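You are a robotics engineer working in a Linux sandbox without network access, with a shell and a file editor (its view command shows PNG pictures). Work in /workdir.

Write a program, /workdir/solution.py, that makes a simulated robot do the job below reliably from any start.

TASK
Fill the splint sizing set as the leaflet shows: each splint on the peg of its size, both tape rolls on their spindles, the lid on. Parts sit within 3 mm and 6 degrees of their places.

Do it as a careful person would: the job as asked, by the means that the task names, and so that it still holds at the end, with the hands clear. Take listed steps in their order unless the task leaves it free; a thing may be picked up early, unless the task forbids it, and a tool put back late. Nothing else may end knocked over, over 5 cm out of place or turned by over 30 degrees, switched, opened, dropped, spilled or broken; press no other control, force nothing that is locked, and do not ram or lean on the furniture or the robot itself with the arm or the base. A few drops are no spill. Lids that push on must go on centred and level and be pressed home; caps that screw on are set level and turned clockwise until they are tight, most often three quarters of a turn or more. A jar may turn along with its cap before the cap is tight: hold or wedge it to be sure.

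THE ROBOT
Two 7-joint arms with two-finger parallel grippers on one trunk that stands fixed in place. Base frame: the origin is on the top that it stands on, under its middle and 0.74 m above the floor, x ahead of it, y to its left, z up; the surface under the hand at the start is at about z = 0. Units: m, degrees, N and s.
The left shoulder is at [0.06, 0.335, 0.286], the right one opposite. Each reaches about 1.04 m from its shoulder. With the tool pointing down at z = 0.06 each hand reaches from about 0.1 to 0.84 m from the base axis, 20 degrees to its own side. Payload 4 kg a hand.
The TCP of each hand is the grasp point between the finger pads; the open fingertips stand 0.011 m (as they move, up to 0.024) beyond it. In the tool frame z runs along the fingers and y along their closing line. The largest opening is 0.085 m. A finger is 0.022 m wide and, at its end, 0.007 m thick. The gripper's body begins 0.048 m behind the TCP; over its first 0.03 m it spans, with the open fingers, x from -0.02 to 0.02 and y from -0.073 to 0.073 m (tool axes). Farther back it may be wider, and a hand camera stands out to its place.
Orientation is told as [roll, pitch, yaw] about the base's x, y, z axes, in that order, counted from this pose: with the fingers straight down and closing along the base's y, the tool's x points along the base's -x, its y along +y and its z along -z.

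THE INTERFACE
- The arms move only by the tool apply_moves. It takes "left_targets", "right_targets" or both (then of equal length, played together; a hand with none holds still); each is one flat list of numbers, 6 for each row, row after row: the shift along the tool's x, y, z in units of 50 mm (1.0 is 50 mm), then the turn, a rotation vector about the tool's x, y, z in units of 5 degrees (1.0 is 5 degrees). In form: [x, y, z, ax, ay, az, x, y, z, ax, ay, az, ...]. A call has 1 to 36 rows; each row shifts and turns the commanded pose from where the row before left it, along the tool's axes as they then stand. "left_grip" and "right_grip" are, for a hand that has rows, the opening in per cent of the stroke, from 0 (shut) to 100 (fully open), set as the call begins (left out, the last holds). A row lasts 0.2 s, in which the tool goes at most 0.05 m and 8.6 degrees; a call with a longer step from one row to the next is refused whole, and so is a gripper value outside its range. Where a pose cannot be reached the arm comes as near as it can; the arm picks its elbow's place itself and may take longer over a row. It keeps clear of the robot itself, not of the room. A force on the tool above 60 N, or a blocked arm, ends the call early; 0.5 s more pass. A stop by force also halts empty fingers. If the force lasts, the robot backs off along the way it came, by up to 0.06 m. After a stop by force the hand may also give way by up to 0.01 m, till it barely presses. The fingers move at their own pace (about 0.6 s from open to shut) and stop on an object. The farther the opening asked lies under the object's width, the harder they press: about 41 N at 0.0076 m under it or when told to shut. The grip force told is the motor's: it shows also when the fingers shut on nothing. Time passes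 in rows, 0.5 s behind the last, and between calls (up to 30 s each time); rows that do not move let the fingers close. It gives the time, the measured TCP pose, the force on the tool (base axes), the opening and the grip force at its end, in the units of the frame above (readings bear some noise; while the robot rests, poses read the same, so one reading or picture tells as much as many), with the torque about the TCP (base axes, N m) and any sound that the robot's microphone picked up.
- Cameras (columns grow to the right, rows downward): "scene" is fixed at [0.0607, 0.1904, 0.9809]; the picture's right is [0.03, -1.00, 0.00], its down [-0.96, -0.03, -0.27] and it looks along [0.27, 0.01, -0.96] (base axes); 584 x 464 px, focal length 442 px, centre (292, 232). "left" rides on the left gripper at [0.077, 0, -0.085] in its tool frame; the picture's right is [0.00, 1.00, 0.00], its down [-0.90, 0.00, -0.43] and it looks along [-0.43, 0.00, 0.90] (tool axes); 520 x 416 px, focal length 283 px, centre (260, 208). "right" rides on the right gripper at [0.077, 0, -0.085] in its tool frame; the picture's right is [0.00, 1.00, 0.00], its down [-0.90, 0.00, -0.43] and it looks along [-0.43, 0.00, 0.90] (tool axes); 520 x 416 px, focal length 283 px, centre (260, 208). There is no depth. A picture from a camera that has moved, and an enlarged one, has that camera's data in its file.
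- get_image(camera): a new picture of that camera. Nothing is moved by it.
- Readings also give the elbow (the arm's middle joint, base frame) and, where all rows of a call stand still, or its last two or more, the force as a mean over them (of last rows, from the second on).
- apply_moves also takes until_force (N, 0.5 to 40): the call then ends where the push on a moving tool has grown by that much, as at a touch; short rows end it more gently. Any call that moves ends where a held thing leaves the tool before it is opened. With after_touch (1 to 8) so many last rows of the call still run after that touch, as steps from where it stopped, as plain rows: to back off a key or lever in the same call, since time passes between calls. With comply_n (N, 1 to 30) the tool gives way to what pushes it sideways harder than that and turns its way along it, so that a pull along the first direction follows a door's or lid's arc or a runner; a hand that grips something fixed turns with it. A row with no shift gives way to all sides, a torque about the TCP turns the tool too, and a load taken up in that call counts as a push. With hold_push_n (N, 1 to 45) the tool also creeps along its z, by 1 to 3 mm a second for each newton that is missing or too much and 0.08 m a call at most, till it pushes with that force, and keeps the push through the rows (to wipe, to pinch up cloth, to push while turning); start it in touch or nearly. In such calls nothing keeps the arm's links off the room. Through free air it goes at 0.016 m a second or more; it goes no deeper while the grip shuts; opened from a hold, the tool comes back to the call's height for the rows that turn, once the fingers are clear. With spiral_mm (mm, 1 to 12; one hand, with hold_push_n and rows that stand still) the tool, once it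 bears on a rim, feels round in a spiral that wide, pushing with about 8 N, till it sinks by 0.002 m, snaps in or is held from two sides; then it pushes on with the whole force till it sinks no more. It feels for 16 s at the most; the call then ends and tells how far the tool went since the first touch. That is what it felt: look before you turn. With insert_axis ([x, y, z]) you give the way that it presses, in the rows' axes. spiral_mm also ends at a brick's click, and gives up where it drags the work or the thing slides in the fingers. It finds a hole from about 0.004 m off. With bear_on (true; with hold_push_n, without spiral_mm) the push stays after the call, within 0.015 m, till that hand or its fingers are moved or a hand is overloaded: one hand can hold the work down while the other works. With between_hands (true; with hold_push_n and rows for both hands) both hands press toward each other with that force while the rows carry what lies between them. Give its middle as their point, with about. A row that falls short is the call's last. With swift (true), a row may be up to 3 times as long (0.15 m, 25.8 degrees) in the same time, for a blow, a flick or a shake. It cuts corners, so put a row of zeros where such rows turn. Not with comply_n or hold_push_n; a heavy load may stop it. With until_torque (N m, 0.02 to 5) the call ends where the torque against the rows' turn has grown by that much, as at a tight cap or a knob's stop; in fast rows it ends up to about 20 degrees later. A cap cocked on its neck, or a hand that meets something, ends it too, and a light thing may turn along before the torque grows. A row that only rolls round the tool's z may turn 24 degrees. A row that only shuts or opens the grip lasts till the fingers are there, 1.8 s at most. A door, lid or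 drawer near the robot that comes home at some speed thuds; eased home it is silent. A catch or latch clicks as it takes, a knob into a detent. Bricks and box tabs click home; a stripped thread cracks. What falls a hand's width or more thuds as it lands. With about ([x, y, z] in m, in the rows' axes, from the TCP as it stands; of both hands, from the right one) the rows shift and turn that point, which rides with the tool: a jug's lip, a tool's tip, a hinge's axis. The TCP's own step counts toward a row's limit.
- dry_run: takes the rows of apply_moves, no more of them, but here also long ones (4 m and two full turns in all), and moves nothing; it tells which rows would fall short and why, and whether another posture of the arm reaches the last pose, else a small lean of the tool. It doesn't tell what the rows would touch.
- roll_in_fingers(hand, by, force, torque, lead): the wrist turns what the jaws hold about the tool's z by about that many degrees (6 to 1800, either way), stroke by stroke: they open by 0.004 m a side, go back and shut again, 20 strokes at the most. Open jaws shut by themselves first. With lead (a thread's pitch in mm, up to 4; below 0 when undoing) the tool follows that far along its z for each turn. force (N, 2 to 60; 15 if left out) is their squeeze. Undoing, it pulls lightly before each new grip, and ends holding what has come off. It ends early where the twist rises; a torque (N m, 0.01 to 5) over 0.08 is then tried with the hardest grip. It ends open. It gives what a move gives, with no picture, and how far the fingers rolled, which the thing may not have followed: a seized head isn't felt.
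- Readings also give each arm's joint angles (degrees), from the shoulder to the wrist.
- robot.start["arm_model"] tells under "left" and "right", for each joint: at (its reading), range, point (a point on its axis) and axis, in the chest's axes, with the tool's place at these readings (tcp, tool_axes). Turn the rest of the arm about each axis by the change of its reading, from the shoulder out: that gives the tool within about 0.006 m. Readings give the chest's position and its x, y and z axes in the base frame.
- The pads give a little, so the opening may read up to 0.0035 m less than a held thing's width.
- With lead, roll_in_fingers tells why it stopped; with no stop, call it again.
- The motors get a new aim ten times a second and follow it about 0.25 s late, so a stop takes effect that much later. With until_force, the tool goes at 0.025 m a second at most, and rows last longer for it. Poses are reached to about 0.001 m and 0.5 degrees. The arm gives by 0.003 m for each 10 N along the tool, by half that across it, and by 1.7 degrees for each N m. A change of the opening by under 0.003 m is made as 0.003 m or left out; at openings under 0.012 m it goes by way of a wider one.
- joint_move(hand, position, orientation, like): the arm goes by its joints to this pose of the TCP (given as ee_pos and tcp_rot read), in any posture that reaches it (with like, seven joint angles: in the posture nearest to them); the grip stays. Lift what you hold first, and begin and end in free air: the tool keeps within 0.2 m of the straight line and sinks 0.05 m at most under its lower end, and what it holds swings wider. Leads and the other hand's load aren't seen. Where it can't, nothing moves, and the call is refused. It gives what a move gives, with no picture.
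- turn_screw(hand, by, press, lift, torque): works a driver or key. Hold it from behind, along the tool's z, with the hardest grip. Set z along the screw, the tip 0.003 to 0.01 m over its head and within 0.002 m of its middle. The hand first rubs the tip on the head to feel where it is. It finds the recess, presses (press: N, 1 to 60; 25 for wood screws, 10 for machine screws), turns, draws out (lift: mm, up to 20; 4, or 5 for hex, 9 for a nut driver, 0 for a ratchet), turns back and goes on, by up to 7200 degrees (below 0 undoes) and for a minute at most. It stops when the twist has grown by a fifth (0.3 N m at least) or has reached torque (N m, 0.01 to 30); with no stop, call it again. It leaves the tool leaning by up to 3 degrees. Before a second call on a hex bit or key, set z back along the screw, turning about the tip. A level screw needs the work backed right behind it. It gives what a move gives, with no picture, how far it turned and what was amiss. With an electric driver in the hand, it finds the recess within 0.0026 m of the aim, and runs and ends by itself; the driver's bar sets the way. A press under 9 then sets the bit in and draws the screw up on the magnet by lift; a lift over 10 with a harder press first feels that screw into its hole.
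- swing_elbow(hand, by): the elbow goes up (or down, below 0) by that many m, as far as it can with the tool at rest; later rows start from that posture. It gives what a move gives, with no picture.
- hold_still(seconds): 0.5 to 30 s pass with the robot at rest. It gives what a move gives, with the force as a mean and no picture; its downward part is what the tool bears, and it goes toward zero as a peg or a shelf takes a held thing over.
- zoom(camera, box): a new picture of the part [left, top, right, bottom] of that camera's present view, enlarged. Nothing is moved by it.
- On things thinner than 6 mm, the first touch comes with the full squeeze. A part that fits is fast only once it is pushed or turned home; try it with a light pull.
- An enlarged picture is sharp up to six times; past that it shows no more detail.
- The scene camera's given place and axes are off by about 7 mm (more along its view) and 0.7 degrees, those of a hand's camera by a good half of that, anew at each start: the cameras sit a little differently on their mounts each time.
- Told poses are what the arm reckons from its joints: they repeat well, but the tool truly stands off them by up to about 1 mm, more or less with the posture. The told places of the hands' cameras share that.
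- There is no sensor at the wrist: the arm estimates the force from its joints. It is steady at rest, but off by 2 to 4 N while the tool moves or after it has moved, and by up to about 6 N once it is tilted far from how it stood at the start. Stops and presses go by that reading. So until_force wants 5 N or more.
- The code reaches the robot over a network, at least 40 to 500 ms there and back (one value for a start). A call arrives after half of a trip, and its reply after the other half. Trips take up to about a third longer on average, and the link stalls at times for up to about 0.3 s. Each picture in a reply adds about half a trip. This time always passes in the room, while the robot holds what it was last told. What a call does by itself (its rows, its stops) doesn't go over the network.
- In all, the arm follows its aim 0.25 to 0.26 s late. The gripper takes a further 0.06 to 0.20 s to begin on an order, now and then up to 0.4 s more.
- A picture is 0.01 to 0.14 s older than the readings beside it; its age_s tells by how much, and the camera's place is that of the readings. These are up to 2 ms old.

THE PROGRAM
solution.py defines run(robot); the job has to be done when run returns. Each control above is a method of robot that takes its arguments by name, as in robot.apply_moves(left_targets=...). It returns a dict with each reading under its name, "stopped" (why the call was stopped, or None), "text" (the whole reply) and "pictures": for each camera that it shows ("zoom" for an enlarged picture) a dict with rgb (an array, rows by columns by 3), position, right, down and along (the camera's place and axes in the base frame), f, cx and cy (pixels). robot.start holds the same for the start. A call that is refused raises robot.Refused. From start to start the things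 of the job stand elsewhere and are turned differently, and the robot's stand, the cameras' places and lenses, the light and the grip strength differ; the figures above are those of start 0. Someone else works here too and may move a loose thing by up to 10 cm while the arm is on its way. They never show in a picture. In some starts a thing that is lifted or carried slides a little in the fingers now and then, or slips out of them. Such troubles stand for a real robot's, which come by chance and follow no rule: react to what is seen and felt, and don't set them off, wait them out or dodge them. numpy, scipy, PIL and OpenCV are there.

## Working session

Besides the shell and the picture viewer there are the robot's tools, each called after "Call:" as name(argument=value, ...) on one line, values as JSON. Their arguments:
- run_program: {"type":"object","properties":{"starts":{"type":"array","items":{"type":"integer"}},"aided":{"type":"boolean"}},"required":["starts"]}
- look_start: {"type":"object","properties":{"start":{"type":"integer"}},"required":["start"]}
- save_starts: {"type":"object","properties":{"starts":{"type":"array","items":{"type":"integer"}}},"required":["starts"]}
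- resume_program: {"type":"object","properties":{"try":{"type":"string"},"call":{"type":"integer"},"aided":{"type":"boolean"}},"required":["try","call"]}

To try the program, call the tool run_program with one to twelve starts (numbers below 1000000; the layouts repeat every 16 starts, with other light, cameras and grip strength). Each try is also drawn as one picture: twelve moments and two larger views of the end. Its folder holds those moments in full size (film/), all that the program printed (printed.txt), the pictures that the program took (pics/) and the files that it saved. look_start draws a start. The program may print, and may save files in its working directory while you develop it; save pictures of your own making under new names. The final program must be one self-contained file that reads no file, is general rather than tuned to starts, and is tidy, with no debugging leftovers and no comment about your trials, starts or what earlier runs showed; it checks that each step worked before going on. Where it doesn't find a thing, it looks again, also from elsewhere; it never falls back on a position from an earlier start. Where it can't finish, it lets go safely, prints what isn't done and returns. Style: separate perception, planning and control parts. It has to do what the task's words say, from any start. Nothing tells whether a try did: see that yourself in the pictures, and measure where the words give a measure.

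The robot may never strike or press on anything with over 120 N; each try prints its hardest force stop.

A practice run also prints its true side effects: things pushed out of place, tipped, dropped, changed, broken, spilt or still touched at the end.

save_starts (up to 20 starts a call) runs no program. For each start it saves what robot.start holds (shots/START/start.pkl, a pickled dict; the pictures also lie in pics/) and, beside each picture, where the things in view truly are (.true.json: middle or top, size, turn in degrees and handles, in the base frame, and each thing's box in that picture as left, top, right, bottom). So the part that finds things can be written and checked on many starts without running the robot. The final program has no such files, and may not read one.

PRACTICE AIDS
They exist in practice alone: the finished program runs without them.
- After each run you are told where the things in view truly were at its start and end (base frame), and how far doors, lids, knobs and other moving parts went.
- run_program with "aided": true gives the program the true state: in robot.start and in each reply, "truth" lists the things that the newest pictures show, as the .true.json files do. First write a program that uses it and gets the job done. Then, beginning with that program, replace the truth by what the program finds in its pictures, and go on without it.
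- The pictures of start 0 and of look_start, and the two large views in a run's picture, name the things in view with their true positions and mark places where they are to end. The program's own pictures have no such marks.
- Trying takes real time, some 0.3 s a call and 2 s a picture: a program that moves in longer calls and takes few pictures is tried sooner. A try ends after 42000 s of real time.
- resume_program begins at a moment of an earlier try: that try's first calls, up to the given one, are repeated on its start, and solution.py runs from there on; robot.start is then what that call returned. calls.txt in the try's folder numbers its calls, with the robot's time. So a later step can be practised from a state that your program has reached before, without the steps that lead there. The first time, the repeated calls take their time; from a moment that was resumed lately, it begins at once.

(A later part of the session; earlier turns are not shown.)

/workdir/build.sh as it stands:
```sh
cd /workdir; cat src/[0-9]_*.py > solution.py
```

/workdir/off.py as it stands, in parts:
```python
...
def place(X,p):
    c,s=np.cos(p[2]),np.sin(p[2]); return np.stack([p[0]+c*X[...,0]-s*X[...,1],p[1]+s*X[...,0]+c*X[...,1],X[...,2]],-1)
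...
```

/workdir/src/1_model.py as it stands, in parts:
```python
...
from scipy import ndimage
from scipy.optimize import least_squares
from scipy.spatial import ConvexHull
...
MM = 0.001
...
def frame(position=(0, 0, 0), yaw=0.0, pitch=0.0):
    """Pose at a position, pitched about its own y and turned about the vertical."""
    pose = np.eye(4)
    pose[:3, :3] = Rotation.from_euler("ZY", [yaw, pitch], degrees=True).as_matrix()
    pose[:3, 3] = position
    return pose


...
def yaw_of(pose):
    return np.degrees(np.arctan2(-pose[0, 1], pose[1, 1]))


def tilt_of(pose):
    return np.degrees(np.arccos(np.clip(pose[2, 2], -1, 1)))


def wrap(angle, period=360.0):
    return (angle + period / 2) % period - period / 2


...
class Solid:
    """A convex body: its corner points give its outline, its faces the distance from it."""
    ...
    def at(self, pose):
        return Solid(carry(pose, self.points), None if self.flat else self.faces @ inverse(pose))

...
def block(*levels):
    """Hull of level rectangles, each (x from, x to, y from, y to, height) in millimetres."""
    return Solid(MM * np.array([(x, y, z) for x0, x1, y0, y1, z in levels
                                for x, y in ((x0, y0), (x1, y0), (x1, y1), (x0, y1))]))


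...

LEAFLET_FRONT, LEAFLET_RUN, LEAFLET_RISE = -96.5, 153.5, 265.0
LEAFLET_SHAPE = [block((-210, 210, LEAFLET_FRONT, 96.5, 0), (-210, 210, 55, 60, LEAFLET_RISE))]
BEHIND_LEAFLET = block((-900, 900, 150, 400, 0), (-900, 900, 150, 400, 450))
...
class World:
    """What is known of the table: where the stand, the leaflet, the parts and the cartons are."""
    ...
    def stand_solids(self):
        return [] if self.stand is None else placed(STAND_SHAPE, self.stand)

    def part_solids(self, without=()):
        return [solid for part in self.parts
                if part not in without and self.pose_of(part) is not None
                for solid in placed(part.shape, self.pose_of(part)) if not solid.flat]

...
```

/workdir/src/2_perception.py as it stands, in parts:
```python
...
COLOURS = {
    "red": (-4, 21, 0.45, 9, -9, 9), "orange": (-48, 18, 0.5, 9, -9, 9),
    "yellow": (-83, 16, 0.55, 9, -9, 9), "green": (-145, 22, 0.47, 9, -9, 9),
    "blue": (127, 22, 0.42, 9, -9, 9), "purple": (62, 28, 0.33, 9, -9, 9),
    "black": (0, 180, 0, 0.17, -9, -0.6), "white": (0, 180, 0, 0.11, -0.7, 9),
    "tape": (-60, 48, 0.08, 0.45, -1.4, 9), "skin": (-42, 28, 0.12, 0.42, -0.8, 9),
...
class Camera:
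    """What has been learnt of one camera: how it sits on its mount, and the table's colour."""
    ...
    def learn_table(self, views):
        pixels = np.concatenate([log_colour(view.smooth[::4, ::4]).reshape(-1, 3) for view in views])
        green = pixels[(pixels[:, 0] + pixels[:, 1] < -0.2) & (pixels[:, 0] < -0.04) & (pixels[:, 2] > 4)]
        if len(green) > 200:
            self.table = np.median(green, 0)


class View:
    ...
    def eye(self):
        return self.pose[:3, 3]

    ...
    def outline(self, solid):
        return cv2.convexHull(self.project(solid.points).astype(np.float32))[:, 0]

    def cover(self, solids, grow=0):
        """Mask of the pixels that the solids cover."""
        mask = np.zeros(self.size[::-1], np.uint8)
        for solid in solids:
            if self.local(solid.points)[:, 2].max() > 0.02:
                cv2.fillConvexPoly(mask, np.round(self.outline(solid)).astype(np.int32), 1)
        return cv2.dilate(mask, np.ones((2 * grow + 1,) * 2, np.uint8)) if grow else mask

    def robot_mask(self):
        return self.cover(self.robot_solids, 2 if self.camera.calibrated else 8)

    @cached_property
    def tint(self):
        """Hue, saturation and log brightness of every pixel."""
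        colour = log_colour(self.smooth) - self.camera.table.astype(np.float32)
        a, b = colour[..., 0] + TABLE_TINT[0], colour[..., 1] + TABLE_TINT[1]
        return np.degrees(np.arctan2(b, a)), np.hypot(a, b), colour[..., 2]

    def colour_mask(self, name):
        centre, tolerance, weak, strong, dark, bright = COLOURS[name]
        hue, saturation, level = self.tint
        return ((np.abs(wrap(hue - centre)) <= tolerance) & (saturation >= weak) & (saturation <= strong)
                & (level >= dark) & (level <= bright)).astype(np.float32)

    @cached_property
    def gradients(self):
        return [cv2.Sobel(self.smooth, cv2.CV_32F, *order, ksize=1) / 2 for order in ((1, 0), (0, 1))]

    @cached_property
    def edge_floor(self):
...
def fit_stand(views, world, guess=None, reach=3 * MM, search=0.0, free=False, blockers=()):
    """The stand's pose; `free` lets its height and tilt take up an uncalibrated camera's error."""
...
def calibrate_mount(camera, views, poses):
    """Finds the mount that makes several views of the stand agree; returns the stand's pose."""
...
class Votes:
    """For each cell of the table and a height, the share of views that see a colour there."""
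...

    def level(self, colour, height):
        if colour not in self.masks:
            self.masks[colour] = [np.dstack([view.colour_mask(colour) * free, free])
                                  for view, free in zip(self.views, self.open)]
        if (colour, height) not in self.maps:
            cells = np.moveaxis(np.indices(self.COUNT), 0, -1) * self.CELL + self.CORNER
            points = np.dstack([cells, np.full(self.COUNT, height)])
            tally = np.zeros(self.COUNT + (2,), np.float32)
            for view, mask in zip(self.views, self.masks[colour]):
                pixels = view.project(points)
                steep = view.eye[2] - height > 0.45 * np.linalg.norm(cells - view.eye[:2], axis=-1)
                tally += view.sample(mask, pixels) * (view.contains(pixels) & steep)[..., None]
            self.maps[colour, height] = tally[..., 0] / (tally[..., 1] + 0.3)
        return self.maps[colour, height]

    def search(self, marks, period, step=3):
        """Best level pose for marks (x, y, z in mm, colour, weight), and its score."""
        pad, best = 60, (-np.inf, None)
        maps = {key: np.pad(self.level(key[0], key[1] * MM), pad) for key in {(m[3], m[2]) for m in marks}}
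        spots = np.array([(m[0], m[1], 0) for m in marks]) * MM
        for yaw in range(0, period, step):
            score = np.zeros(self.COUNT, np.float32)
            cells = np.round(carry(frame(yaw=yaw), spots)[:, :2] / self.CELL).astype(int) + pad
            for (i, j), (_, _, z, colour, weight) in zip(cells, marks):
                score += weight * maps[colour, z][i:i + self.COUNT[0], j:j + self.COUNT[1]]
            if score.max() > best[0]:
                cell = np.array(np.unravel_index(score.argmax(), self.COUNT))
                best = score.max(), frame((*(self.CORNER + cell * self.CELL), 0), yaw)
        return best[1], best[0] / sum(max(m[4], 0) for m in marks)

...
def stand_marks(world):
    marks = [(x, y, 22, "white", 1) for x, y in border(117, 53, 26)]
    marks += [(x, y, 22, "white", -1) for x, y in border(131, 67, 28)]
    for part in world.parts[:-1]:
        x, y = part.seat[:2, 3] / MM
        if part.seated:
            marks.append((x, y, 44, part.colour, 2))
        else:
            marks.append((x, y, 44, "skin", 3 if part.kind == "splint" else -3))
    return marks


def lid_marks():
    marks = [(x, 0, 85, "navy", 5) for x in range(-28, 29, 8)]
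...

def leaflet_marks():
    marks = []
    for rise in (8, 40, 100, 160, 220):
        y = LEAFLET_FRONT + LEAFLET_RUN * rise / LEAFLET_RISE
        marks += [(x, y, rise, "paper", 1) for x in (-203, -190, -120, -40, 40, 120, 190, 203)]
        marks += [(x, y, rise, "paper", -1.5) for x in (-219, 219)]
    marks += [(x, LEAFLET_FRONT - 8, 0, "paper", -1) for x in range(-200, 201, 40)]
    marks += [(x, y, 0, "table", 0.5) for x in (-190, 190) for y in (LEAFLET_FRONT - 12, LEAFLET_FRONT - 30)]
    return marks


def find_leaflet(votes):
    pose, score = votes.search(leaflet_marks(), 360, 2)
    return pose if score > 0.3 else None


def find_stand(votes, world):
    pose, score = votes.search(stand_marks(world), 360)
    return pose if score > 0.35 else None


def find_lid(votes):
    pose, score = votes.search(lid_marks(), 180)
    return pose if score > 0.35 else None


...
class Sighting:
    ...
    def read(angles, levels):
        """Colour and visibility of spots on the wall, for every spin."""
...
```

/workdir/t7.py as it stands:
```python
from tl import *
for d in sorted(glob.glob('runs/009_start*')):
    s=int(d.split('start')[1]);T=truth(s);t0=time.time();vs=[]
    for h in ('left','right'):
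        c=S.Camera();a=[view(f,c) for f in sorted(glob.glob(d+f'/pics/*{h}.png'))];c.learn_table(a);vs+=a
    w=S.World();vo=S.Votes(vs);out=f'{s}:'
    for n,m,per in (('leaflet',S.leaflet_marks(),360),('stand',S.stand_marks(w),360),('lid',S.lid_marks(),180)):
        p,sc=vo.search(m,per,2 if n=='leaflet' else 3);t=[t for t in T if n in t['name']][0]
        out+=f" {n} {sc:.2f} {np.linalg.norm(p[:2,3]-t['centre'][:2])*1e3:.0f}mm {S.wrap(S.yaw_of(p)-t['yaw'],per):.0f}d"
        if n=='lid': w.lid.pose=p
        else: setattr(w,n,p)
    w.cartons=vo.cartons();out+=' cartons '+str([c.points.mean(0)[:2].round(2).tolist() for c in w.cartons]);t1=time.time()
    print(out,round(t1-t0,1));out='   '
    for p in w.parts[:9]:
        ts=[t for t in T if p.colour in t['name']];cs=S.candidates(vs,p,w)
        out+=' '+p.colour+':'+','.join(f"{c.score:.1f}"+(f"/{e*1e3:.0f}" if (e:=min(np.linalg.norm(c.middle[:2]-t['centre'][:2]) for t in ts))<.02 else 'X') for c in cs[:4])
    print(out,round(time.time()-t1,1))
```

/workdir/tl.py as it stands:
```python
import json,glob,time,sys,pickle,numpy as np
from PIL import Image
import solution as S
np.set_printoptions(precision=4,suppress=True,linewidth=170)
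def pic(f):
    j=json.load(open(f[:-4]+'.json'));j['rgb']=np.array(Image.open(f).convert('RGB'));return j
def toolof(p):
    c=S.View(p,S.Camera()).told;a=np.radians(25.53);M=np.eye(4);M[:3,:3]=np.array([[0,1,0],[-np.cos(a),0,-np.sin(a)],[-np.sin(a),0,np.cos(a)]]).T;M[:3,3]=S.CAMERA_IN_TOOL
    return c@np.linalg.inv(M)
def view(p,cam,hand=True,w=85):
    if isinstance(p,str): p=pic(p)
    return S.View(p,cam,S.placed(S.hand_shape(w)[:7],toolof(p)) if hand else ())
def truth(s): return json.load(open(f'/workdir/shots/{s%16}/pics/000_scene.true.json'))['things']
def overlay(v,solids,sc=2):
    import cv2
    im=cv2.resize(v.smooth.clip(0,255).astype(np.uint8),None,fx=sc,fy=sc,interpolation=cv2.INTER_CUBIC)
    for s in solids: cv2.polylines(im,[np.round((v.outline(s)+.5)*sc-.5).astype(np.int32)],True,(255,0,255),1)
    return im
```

View /workdir/v/a.png

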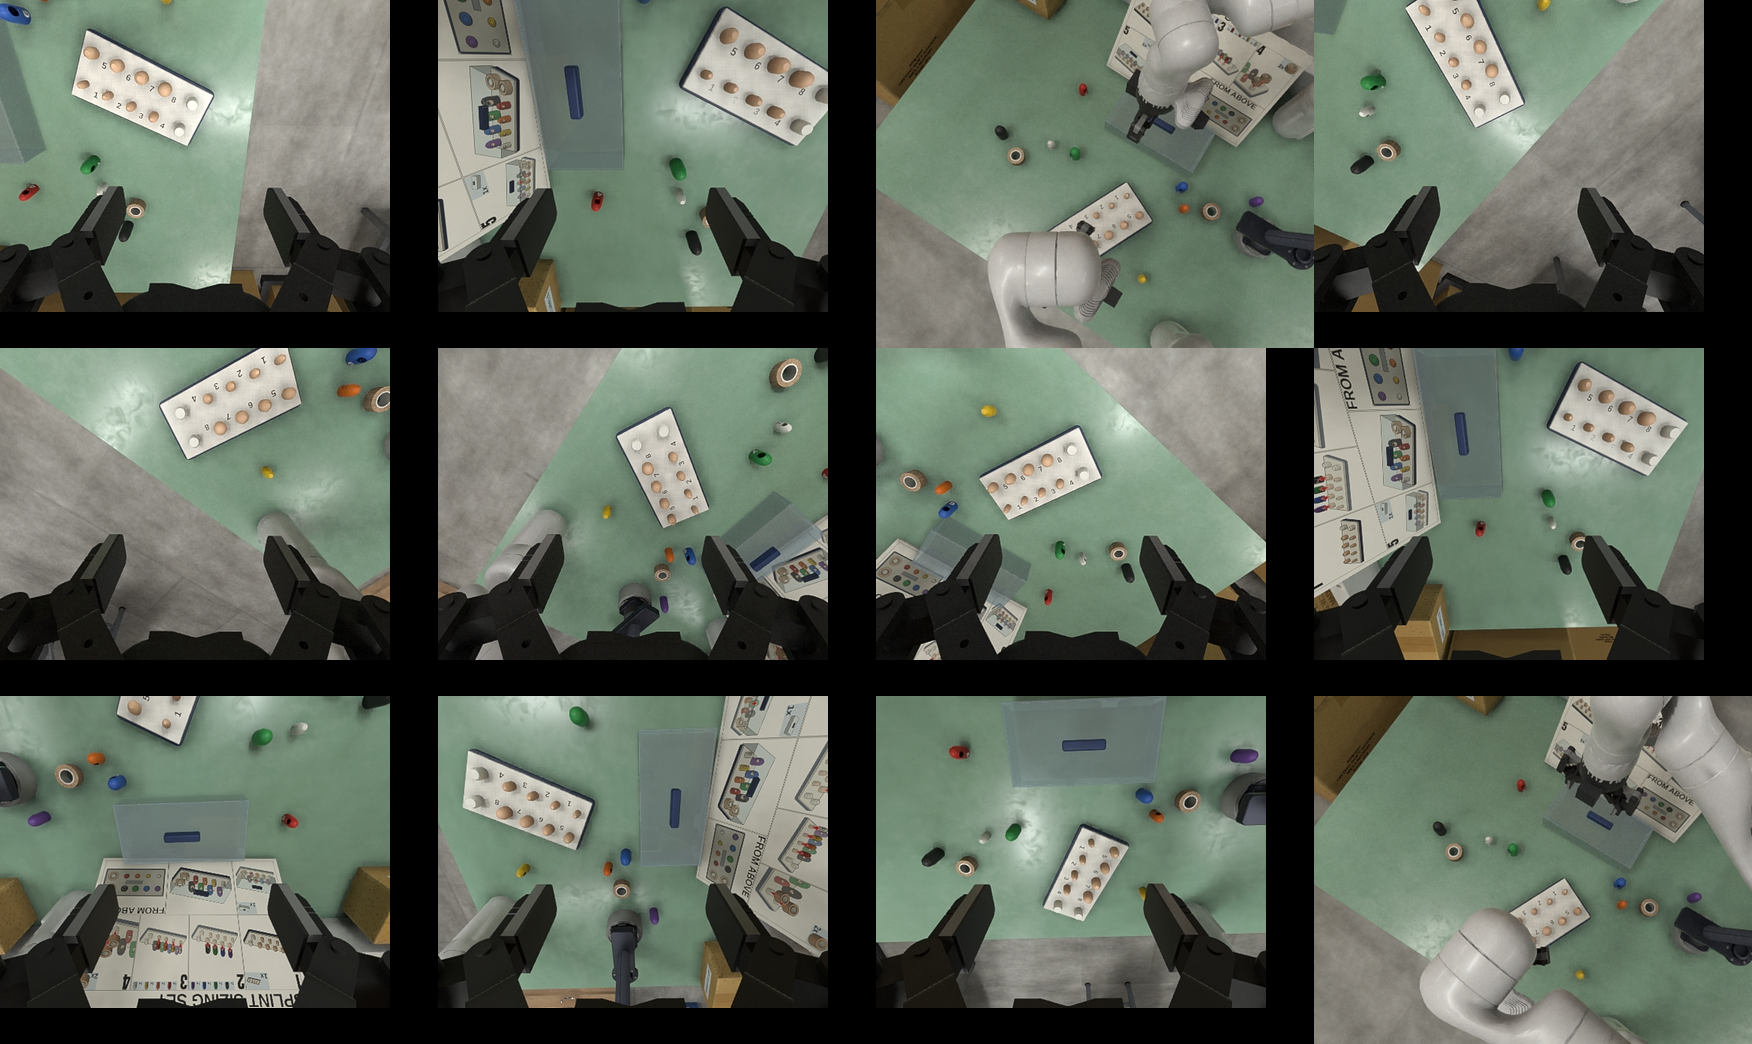

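View /workdir/v/b.png

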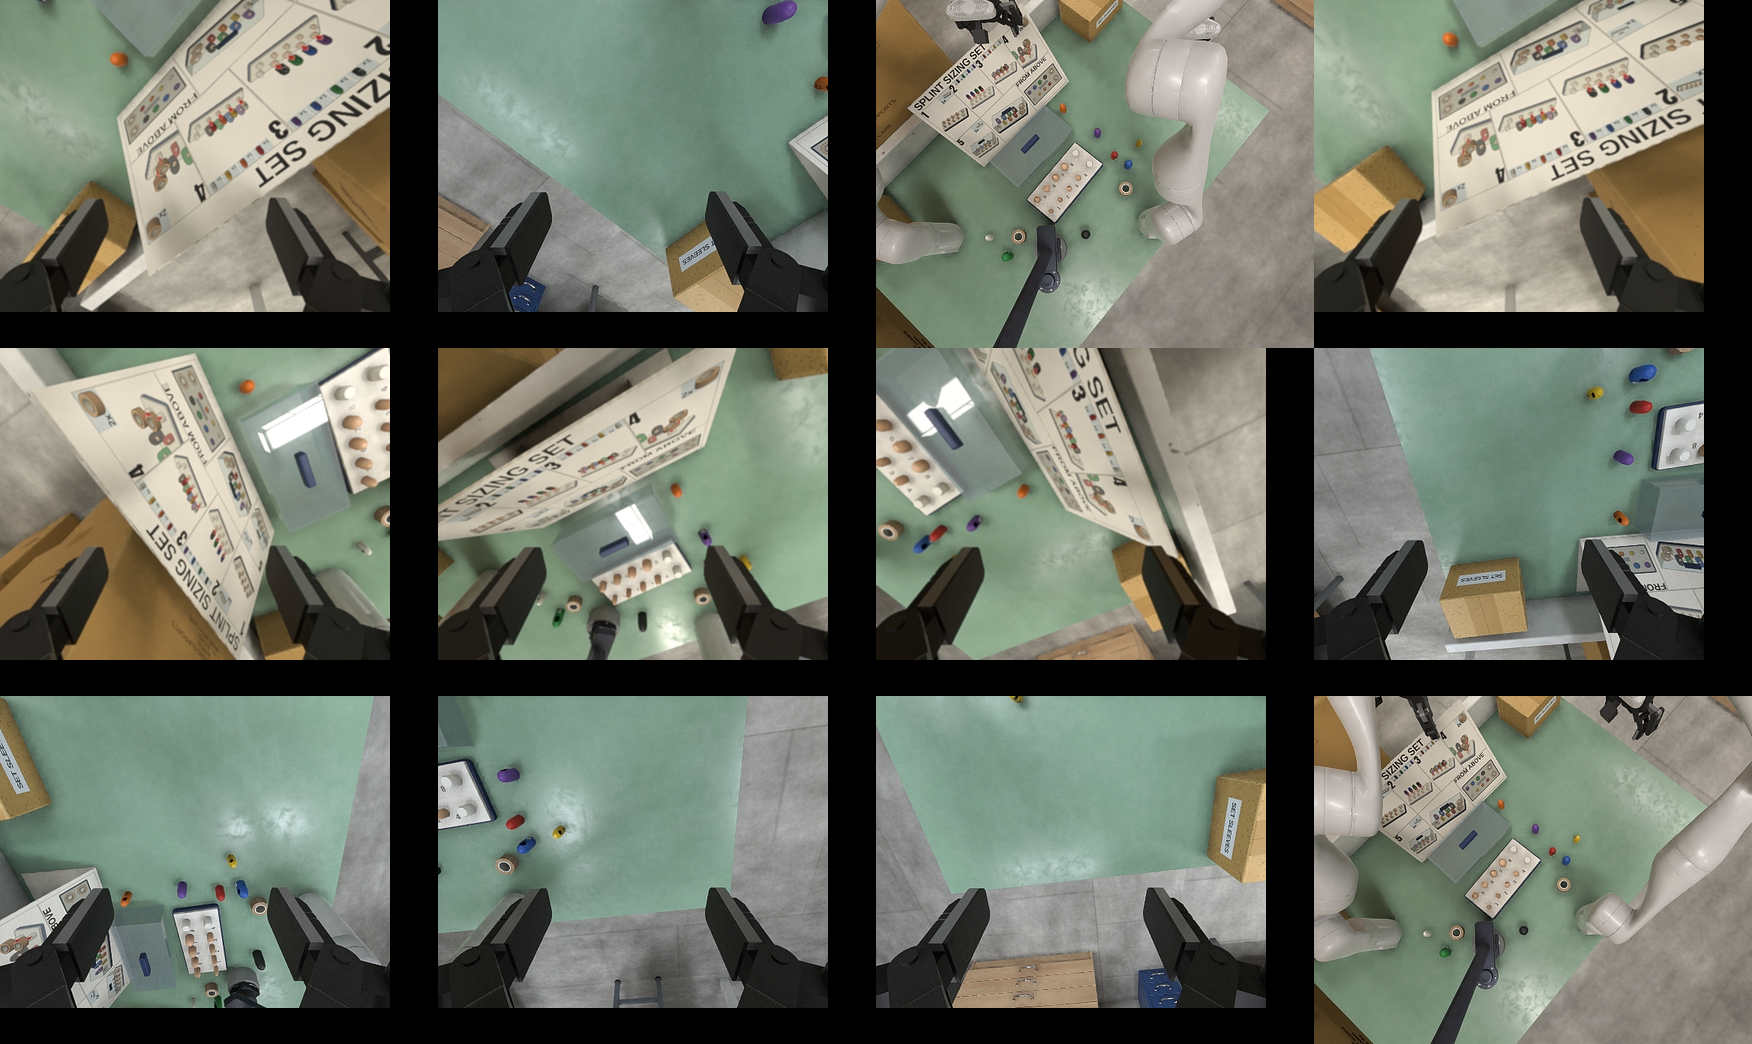

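```bash
cd /workdir; python3 - <<'E'
import re
s=open('src/2_perception.py').read()
old=s[s.index("    marks += [(x, LEAFLET_FRONT - 8, 0"):s.index("    return marks\n\n\ndef find_leaflet")]
new='''    marks += [(x, LEAFLET_FRONT - 8, 0, "paper", -1) for x in range(-200, 201, 40)]
    marks += [(x, y, 0, "table", 2) for x in (-235, 235) for y in (-120, -80, -40, 0)]
'''
s=s.replace(old,new)
open('src/2_perception.py','w').write(s)
E
sh build.sh; python3 t7.py | grep leaflet | cut -c1-90
cat > t8.py <<'E'
from tl import *
L=pickle.load(open('runs/007_start1/log.pkl','rb'))
print([ (n) for n,t,z in L])
print(L[0][1], {k:(v if k!='rgb' else v.shape) for k,v in L[0][2].items()})
E
python3 t8.py; ls runs/006_start1/pics | head -20; ls runs/005_start5/pics; ls runs/007_start1/pics | head
```

```text
0: leaflet 0.55 3mm 1d stand 0.75 4mm 1d lid 0.95 5mm -1d cartons [[0.26, -0.36], [0.76, 0
10: leaflet 0.58 6mm 1d stand 0.74 10mm 1d lid 0.92 2mm -1d cartons [[0.26, -0.36], [0.7, 
11: leaflet 0.54 10mm 1d stand 0.56 1mm -1d lid 0.82 3mm -2d cartons [[0.25, -0.37], [0.84
12: leaflet 0.52 55mm -14d stand 0.74 3mm -1d lid 0.91 0mm 3d cartons [[-0.06, -0.27], [0.
15: leaflet 0.59 8mm -2d stand 0.80 3mm 0d lid 0.95 1mm -1d cartons [[0.22, -0.34], [0.82,
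2: leaflet 0.58 9mm 1d stand 0.84 2mm 0d lid 0.95 4mm -3d cartons [[0.27, -0.35], [0.68, 0
3: leaflet 0.62 7mm 0d stand 0.70 4mm 1d lid 0.91 3mm 7d cartons [[0.62, 0.48], [0.84, -0.
5: leaflet 0.56 7mm 1d stand 0.88 2mm 0d lid 0.94 3mm -2d cartons [[0.26, -0.36], [0.8, 0.
6: leaflet 0.53 349mm 4d stand 0.78 5mm -1d lid 0.91 5mm 0d cartons [[0.27, -0.35], [0.77,
7: leaflet 0.67 1mm 1d stand 0.94 0mm -1d lid 0.94 1mm 4d cartons [[0.2, -0.36], [0.71, 0.
8: leaflet 0.58 13mm -3d stand 0.91 3mm -1d lid 0.95 4mm 6d cartons [[0.26, -0.37], [0.63,
9: leaflet 0.63 3mm 1d stand 0.85 1mm -0d lid 0.94 2mm 6d cartons [[0.27, -0.36], [0.81, 0
['green', 'green', 'green', 'green', 'green', 'green', 'white', 'white', 'white', 'white', 'white', 'white', 'red', 'red', 'red', 'red', 'red', 'red', 'tape', 'tape', 'tape', 'tape', 'tape', 'tape', 'lid', 'handle', 'lid', 'handle', 'lid', 'handle', 'lid', 'handle', 'lid', 'handle', 'lid', 'handle', 'lid', 'handle', 'lid', 'handle', 'lid', 'handle', 'lid', 'handle', 'post', 'post', 'post', 'hand', 'hand', 'hand', 'hand', 'hand', 'hand', 'hand', 'hand']
{'name': 'green mallet splint', 'centre': [0.48, 0.515, 0.026], 'size': [0.028, 0.028, 0.052], 'yaw': 30.0, 'tilt': 0, 'foot_top_z': [0.0, 0.052]} {'position': array([0.4213, 0.5727, 0.1982]), 'right': array([0.7087, 0.7055, 0.0069]), 'down': array([ 0.6348, -0.6418,  0.4304]), 'along': array([ 0.3081, -0.3006, -0.9027]), 'f': 1131.9, 'cx': 264.0, 'cy': 208.0, 'age_s': 0.044, 'rgb': (416, 520, 3)}
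000_left.json
000_left.png
000_right.json
000_right.png
000_scene.json
000_scene.png
005_left.json
005_left.png
007_zoom.json
007_zoom.png
008_zoom.json
008_zoom.png
013_left.json
013_left.png
014_zoom.json
014_zoom.png
015_zoom.json
015_zoom.png
021_left.json
021_left.png
000_left.json
000_left.png
000_right.json
000_right.png
000_scene.json
000_scene.png
003_scene.json
003_scene.png
005_left.json
005_left.png
006_zoom.json
006_zoom.png
009_left.json
009_left.png
010_zoom.json
010_zoom.png
012_left.json
012_left.png
013_zoom.json
013_zoom.png
016_left.json
016_left.png
017_zoom.json
017_zoom.png
019_left.json
019_left.png
020_zoom.json
020_zoom.png
024_left.json
024_left.png
025_zoom.json
025_zoom.png
029_left.json
029_left.png
030_zoom.json
030_zoom.png
037_right.json
037_right.png
039_right.json
039_right.png
040_zoom.json
040_zoom.png
042_right.json
042_right.png
043_zoom.json
043_zoom.png
046_right.json
046_right.png
047_zoom.json
047_zoom.png
048_scene.json
048_scene.png
000_left.json
000_left.png
000_right.json
000_right.png
000_scene.json
000_scene.png
005_left.json
005_left.png
006_zoom.json
006_zoom.png
```

```bash
cd /workdir; cat > t9.py <<'E'
from tl import *
import cv2
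ims=[]
for f in ['runs/009_start12/pics/000_right.png']+sorted(glob.glob('runs/009_start12/pics/*right.png'))[2:4]+sorted(glob.glob('runs/009_start3/pics/*left.png'))[2:5]+sorted(glob.glob('runs/009_start6/pics/*right.png'))[0:4]+sorted(glob.glob('runs/009_start6/pics/*left.png'))[2:4]:
    c=S.Camera();v=view(f,c);c.learn_table([v])
    paper=v.colour_mask('paper');lev=v.tint[2]
    k=np.ones((15,15),np.uint8)
    closed=cv2.morphologyEx(paper,cv2.MORPH_CLOSE,np.ones((21,21),np.uint8))
    ink=((cv2.morphologyEx(lev,cv2.MORPH_BLACKHAT,k)>0.3)*closed).astype(np.float32)
    pr=cv2.dilate(ink,k)*closed
    im=v.smooth.clip(0,255).astype(np.uint8)
    ims.append(np.hstack([im,np.dstack([paper*255,pr*255,ink*255]).astype(np.uint8)]))
Image.fromarray(np.vstack([np.hstack(ims[i:i+3]) for i in range(0,12,3)])).resize((1872,998)).save('v/a.png')
E
python3 t9.py
```

```text
(no output)
```

View /workdir/v/a.png

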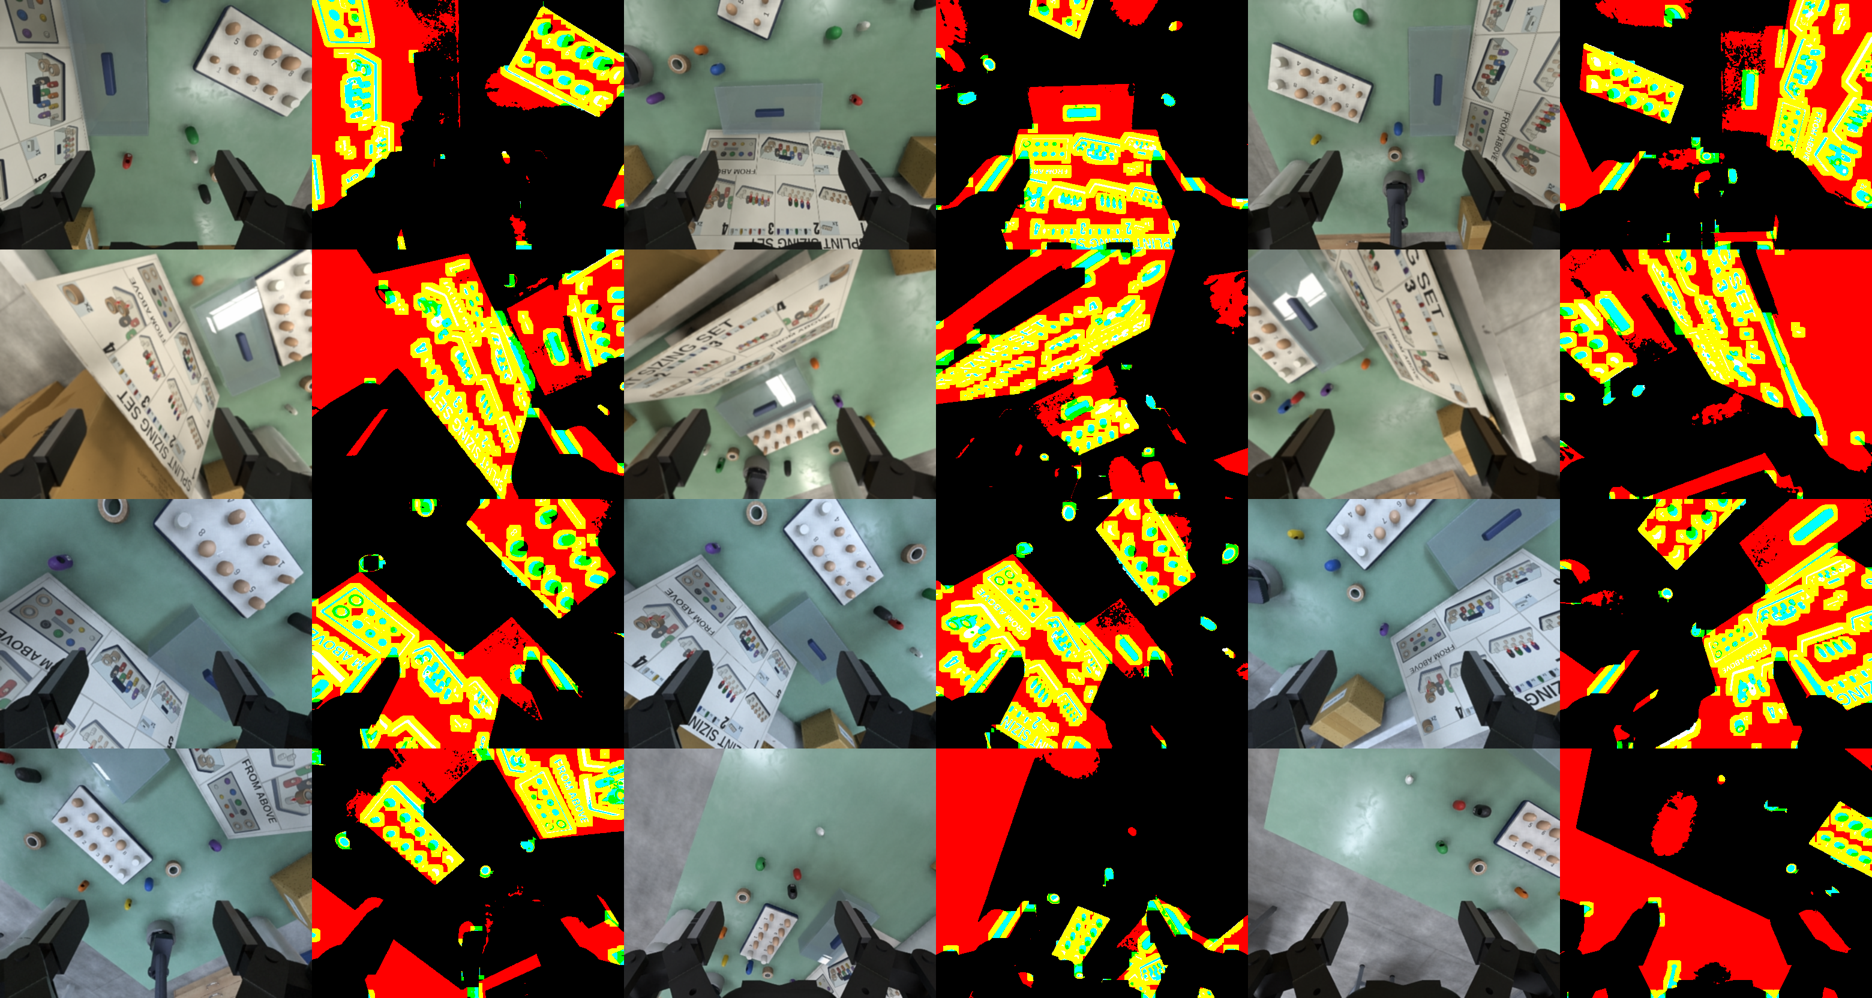

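```bash
cd /workdir; python3 - <<'E'
s=open('src/2_perception.py').read()
old=s[s.index("    def colour_mask(self, name):"):s.index("    @cached_property\n    def gradients")]
new='''    def colour_mask(self, name):
        hue, saturation, level = self.tint
        if name == "print":
            patch = np.ones((15, 15), np.uint8)
            sheet = cv2.morphologyEx(self.colour_mask("paper"), cv2.MORPH_CLOSE, patch, iterations=2)
            return sheet * cv2.dilate(sheet * (cv2.morphologyEx(level, cv2.MORPH_BLACKHAT, patch) > 0.3), patch)
        centre, tolerance, weak, strong, dark, bright = COLOURS[name]
        return ((np.abs(wrap(hue - centre)) <= tolerance) & (saturation >= weak) & (saturation <= strong)
                & (level >= dark) & (level <= bright)).astype(np.float32)

'''
s=s.replace(old,new)
old=s[s.index("def leaflet_marks():"):s.index("def find_leaflet")]
new='''def leaflet_marks():
    marks = []
    for rise in (10, 45, 110, 150, 205, 240):
        y = LEAFLET_FRONT + LEAFLET_RUN * rise / LEAFLET_RISE
        marks += [(x, y, rise, "print", 1) for x in range(-180, 181, 40)]
        marks += [(side * 204, y, rise, "paper", 1.5) for side in (-1, 1)]
        marks += [(side * 218, y, rise, "paper", -1.5) for side in (-1, 1)]
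    for x in range(-200, 201, 40):
        marks += [(x, LEAFLET_FRONT - 8, 0, "paper", -1), (x, LEAFLET_FRONT + 6, 10, "paper", 1)]
    return marks


'''
s=s.replace(old,new)
open('src/2_perception.py','w').write(s)
E
sh build.sh; python3 t7.py | grep leaflet | cut -c1-90
```

```text
0: leaflet 0.55 8mm 155d stand 0.75 4mm 1d lid 0.95 5mm -1d cartons [[0.26, -0.36], [0.76,
10: leaflet 0.53 2mm -1d stand 0.74 10mm 1d lid 0.92 2mm -1d cartons [[0.26, -0.36], [0.7,
11: leaflet 0.56 7mm 161d stand 0.56 1mm -1d lid 0.82 3mm -2d cartons [[0.25, -0.37], [0.8
12: leaflet 0.48 134mm 174d stand 0.74 3mm -1d lid 0.91 0mm 3d cartons [[-0.06, -0.27], [0
15: leaflet 0.52 18mm 172d stand 0.80 3mm 0d lid 0.95 1mm -1d cartons [[0.22, -0.34], [0.8
2: leaflet 0.51 100mm -169d stand 0.84 2mm 0d lid 0.95 4mm -3d cartons [[0.27, -0.35], [0.
3: leaflet 0.57 7mm 0d stand 0.70 4mm 1d lid 0.91 3mm 7d cartons [[0.62, 0.48], [0.84, -0.
5: leaflet 0.50 8mm 175d stand 0.88 2mm 0d lid 0.94 3mm -2d cartons [[0.26, -0.36], [0.8, 
6: leaflet 0.50 120mm -162d stand 0.78 5mm -1d lid 0.91 5mm 0d cartons [[0.27, -0.35], [0.
7: leaflet 0.59 1mm 1d stand 0.94 0mm -1d lid 0.94 1mm 4d cartons [[0.2, -0.36], [0.71, 0.
8: leaflet 0.55 2mm 1d stand 0.91 3mm -1d lid 0.95 4mm 6d cartons [[0.26, -0.37], [0.63, 0
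9: leaflet 0.52 14mm 169d stand 0.85 1mm -0d lid 0.94 2mm 6d cartons [[0.27, -0.36], [0.81
```

```bash
cd /workdir; cat > t10.py <<'E'
from tl import *
import cv2
from scipy.optimize import minimize
FACE=S.Solid(S.MM*np.array([(x,y,z) for x in (-210,210) for y,z in ((S.LEAFLET_FRONT,0),(S.LEAFLET_FRONT+S.LEAFLET_RUN,S.LEAFLET_RISE))]))
for d in sorted(glob.glob('runs/009_start*')):
    s=int(d.split('start')[1]);T=truth(s);vs=[]
    for h in ('left','right'):
        c=S.Camera();a=[view(f,c) for f in sorted(glob.glob(d+f'/pics/*{h}.png'))];c.learn_table(a);vs+=a
    w=S.World();vo=S.Votes(vs);out=f'{s}:'
    w.stand=S.find_stand(vo,w);w.lid.pose=S.find_lid(vo);t0=time.time()
    known=w.stand_solids()+w.part_solids()
    ms=[]
    for v in vs:
        pr=v.colour_mask('print');pa=v.colour_mask('paper')
        m=np.where(pr>0,1,np.where(pa>0,0.1,-1))*(1-(v.robot_mask()|v.cover(known,4)))
        ms.append(cv2.resize(m.astype(np.float32),None,fx=.25,fy=.25,interpolation=cv2.INTER_AREA))
    def merit(x):
        f=FACE.at(S.frame((x[0],x[1],0),x[2]*300));tot=0
        for v,m in zip(vs,ms):
            k=np.zeros(m.shape,np.uint8);cv2.fillConvexPoly(k,np.round(v.outline(f)/4).astype(np.int32),1);tot+=(m*k).sum()
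        return -tot
    lv=S.ndimage.uniform_filter(vo.level('print',0.13),45);c=vo.CORNER+vo.CELL*np.array(np.unravel_index(lv.argmax(),lv.shape))
    R=[]
    for y in range(0,360,45):
        x0=np.array([*c,y/300]);r=minimize(merit,x0,method='Nelder-Mead',options=dict(initial_simplex=np.vstack([x0,x0+0.06*np.eye(3)]),xatol=.002,fatol=1e9));R.append((r.fun,*r.x))
    R.sort();t=[t for t in T if 'leaflet' in t['name']][0]
    print(s,[(int(-r[0]),int(np.linalg.norm(np.array(r[1:3])-t['centre'][:2])*1e3),int(S.wrap(r[3]*300-t['yaw']))) for r in R[:6]],round(time.time()-t0,1))
E
python3 t10.py
```

```text
0 [(8358, 4, 0), (8348, 4, 0), (8343, 2, -1), (8339, 4, -1), (8312, 0, 0), (8190, 3, 3)] 0.5
10 [(8993, 3, 2), (8982, 4, 3), (8970, 7, 4), (8965, 5, 2), (8964, 5, 3), (8948, 8, 3)] 0.4
11 [(8532, 10, 2), (8530, 9, 1), (8529, 8, 1), (8528, 10, 2), (8508, 5, 3), (7645, 93, 42)] 0.4
12 [(6252, 6, 0), (6244, 10, 0), (6244, 11, 1), (6239, 14, 0), (6178, 18, -6), (6114, 49, -13)] 0.4
15 [(9277, 6, -3), (9265, 8, -4), (9257, 7, -4), (7720, 113, 53), (7719, 115, 54), (7708, 113, 52)] 0.4
2 [(8561, 0, 1), (8559, 1, 0), (8559, 1, 0), (8557, 1, 0), (8555, 1, 0), (8555, 2, 0)] 0.4
3 [(12357, 8, 2), (12353, 6, 2), (12334, 6, 2), (12326, 8, 2), (6414, 90, 137), (6165, 77, -139)] 0.4
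5 [(7038, 1, 0), (7032, 1, 0), (7027, 0, 0), (6154, 104, 56), (6145, 106, 60), (6121, 112, 62)] 0.4
6 [(8067, 5, 2), (8061, 7, 2), (8057, 5, 3), (8051, 7, 2), (8048, 8, 4), (2594, 87, -156)] 0.4
7 [(10918, 4, 0), (10917, 2, 0), (10917, 2, 0), (10914, 3, 0), (10913, 2, 0), (10904, 5, 2)] 0.4
8 [(8905, 2, 0), (8902, 2, 0), (8901, 2, 0), (8897, 0, 0), (8895, 1, 0), (8894, 3, 0)] 0.3
9 [(7693, 7, 0), (7691, 7, 0), (7687, 8, 0), (7683, 9, 0), (7679, 9, 1), (5375, 129, 57)] 0.4
```

```bash
cd /workdir; python3 - <<'E'
s=open('src/2_perception.py').read()
old=s[s.index("def leaflet_marks():"):s.index("def find_stand")]
new='''def find_leaflet(votes, world):
    """The pose at which the leaflet's face covers the most print and the least else."""
    known, merits = world.stand_solids() + world.part_solids(), []
    for view in votes.views:
        merit = np.maximum(2 * view.colour_mask("print"), 1.1 * view.colour_mask("paper")) - 1
        merits.append((merit * (1 - (view.robot_mask() | view.cover(known, 4))))[::4, ::4])

    def pose(x):
        return frame((x[0], x[1], 0), 300 * x[2])

    def loss(x):
        face, total = LEAFLET_FACE.at(pose(x)), 0.0
        for view, merit in zip(votes.views, merits):
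            corners = np.round(view.outline(face) / 4).astype(np.int32)
            total -= (merit * cv2.fillConvexPoly(np.zeros(merit.shape, np.uint8), corners, 1)).sum()
        return total

    density = ndimage.uniform_filter(votes.level("print", LEAFLET_RISE * MM / 2), 45)
    middle = votes.place(density.argmax())
    simplices = [np.append(middle, yaw / 300) + 0.06 * np.eye(4, 3) for yaw in range(0, 360, 45)]
    best = min((minimize(loss, simplex[-1], method="Nelder-Mead",
                         options={"initial_simplex": simplex, "xatol": 2 * MM, "fatol": np.inf})
                for simplex in simplices), key=lambda result: result.fun)
    return pose(best.x) if best.fun < -1000 else None


'''
s=s.replace(old,new)
s=s.replace('''                cell = np.array(np.unravel_index(score.argmax(), self.COUNT))
                best = score.max(), frame((*(self.CORNER + cell * self.CELL), 0), yaw)
''','''                best = score.max(), frame((*self.place(score.argmax()), 0), yaw)
''')
s=s.replace('''    def level(self, colour, height):
''','''    def place(self, index):
        return self.CORNER + self.CELL * np.array(np.unravel_index(index, self.COUNT))

    def level(self, colour, height):
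''')
s=s.replace("def search(self, marks, period, step=3):","def search(self, marks, period):").replace("for yaw in range(0, period, step):","for yaw in range(0, period, 3):")
open('src/2_perception.py','w').write(s)
s=open('src/1_model.py').read()
s=s.replace("import least_squares","import least_squares, minimize")
s=s.replace('''LEAFLET_SHAPE =''','''LEAFLET_FACE = block((-210, 210, LEAFLET_FRONT, LEAFLET_FRONT, 0), (-210, 210, 57, 57, LEAFLET_RISE))
LEAFLET_SHAPE =''').replace("LEAFLET_FRONT, LEAFLET_RUN, LEAFLET_RISE = -96.5, 153.5, 265.0","LEAFLET_FRONT, LEAFLET_RISE = -96.5, 265.0")
open('src/1_model.py','w').write(s)
E
sh build.sh; cat > t8.py <<'E'
from tl import *
fs=sorted(glob.glob('runs/006_start1/pics/*.png'))[3:]
print([t for t in truth(1) if 'stand' in t['name']])
c=S.Camera();G=[[view(f,c,hand='left' in f) for f in fs[i:i+3]] for i in range(0,len(fs),3)]
c.learn_table([g[0] for g in G]);w=S.World();w.stand=S.frame((.356,.198,0),-134)
P=[]
for g in G:
    t0=time.time();f=S.fit_stand(g[:1],w,reach=.005,search=.012,free=True);f2=S.fit_stand(g,w,guess=f.pose,reach=.002,free=True);P.append(f2.pose)
    print(toolof(pic(fs[3*len(P)-3]))[:3,3],round(S.yaw_of(toolof(pic(fs[3*len(P)-3])))),f.pose[:3,3],round(S.yaw_of(f.pose),2),round(f.support,2),round(f.seen,2),'|',f2.pose[:3,3],round(S.yaw_of(f2.pose),2),round(S.tilt_of(f2.pose),2),round(f2.support,2),round(time.time()-t0,2))
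for idx in (range(11),[0,1,2,3],[0,2,4],[1,3,5,7]):
    c.mount=np.eye(4);st=S.calibrate_mount(c,[G[i][0] for i in idx],[P[i] for i in idx])
    print(st[:3,3],S.yaw_of(st),c.mount[:3,3]*1e3,np.degrees(S.Rotation.from_matrix(c.mount[:3,:3]).as_rotvec()))
    w.stand=st;F=[S.fit_stand(g[:1],w) for g in G];print(np.array([[*(f.pose[:2,3]-st[:2,3])*1e3,S.yaw_of(f.pose)-S.yaw_of(st),f.support] for f in F]).round(2).T)
E
python3 t8.py
```

```text
[{'name': 'sizing stand', 'centre': [0.352, 0.202, 0.025], 'size': [0.256, 0.128, 0.05], 'yaw': -136.0, 'tilt': 0, 'foot_top_z': [0.0, 0.05], 'box': [216, 231, 379, 314]}]
[0.3269 0.2267 0.1698] -46 [0.3518 0.2008 0.0023] -135.31 0.92 0.8 | [0.3517 0.2009 0.0023] -135.32 0.05 0.93 0.22
[0.351  0.237  0.1696] -90 [0.3508 0.2007 0.0025] -135.3 0.99 0.87 | [0.3507 0.2007 0.0024] -135.29 0.06 0.98 0.21
[0.3761 0.2261 0.1696] -136 [0.3504 0.2017 0.0025] -135.32 0.97 0.95 | [0.3504 0.2017 0.0024] -135.31 0.03 0.98 0.22
[0.3866 0.2014 0.1698] 180 [0.3505 0.2026 0.0022] -135.29 0.96 0.87 | [0.3506 0.2025 0.0024] -135.31 0.04 0.95 0.22
[0.3758 0.1765 0.1698] 134 [0.351  0.2031 0.0024] -135.29 0.87 0.81 | [0.351  0.2032 0.0025] -135.32 0.04 0.89 0.21
[0.3509 0.1672 0.1695] 90 [0.3518 0.2029 0.0021] -135.31 0.97 0.86 | [0.3518 0.2029 0.0022] -135.31 0.04 0.96 0.21
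[0.3258 0.1773 0.1696] 44 [0.3524 0.2021 0.0026] -135.32 0.95 0.91 | [0.3524 0.2022 0.0024] -135.3 0.09 0.97 0.24
[0.3162 0.2011 0.1694] 0 [0.3525 0.2014 0.0022] -135.31 0.96 0.86 | [0.3524 0.2014 0.0022] -135.33 0.08 0.95 0.23
[0.269  0.1229 0.1228] 44 [0.3523 0.2022 0.0023] -135.37 0.93 0.72 | [0.3518 0.2016 0.0025] -135.33 0.18 0.85 0.23
[0.433  0.281  0.1224] -136 [0.3504 0.2023 0.0026] -135.34 0.93 0.74 | [0.3508 0.2027 0.0029] -135.35 0.15 0.89 0.23
[0.3513 0.2326 0.2101] 90 [0.3516 0.2034 0.0019] -135.34 0.9 0.8 | [0.3516 0.2034 0.0018] -135.34 0.11 0.94 0.22
[0.3514 0.2019 0.    ] -135.40343453534774 [ 0.781  -2.0159  1.6467] [-0.0189 -0.0487  0.0732]
[[ 0.1  -0.03  0.13  0.25  0.01 -0.02 -0.06  0.02  0.82 -0.85 -0.23]
 [-0.03 -0.2   0.06  0.04  0.03 -0.13 -0.07  0.01  0.97 -0.39 -0.41]
 [ 0.01  0.01 -0.    0.01  0.01  0.01 -0.01  0.01 -0.01 -0.01 -0.02]
 [ 0.91  0.99  0.96  0.96  0.87  0.97  0.95  0.96  0.92  0.93  0.9 ]]
[0.3515 0.2018 0.    ] -135.29456202731944 [ 0.6801 -1.779   1.7422] [ 0.0162 -0.0011 -0.0148]
[[ 0.12 -0.04  0.    0.01 -0.28 -0.27 -0.2  -0.01  0.73 -1.03 -0.52]
 [ 0.09 -0.2   0.01  0.03  0.13  0.08  0.19  0.24  1.29 -0.5  -0.27]
 [-0.01 -0.   -0.01  0.    0.   -0.01 -0.02  0.   -0.03 -0.03 -0.04]
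 [ 0.9   0.99  0.97  0.96  0.87  0.96  0.95  0.96  0.92  0.93  0.9 ]]
[0.3514 0.202  0.    ] -135.3040821698095 [ 0.5888 -1.931   1.7066] [ 0.0065 -0.0085 -0.0167]
[[ 0.04 -0.08  0.09  0.22 -0.02 -0.05 -0.11 -0.04  0.8  -0.92 -0.3 ]
 [-0.1  -0.27 -0.   -0.03 -0.05 -0.22 -0.17 -0.08  0.92 -0.49 -0.55]
 [ 0.    0.01 -0.    0.01  0.01  0.   -0.01  0.01 -0.02 -0.03 -0.03]
 [ 0.9   0.99  0.96  0.96  0.87  0.96  0.95  0.96  0.92  0.92  0.9 ]]
[0.3514 0.2019 0.    ] -135.29779469201458 [ 0.5411 -1.7792  1.6473] [ 0.0178  0.0048 -0.0104]
[[ 0.11 -0.06  0.04  0.13 -0.1  -0.07 -0.06  0.05  0.85 -0.98 -0.33]
 [-0.03 -0.22  0.07  0.1   0.14 -0.01  0.03  0.06  1.12 -0.43 -0.32]
 [-0.01 -0.   -0.01  0.01 -0.   -0.01 -0.02  0.   -0.03 -0.02 -0.04]
 [ 0.91  0.99  0.96  0.96  0.87  0.96  0.95  0.96  0.92  0.93  0.9 ]]
```

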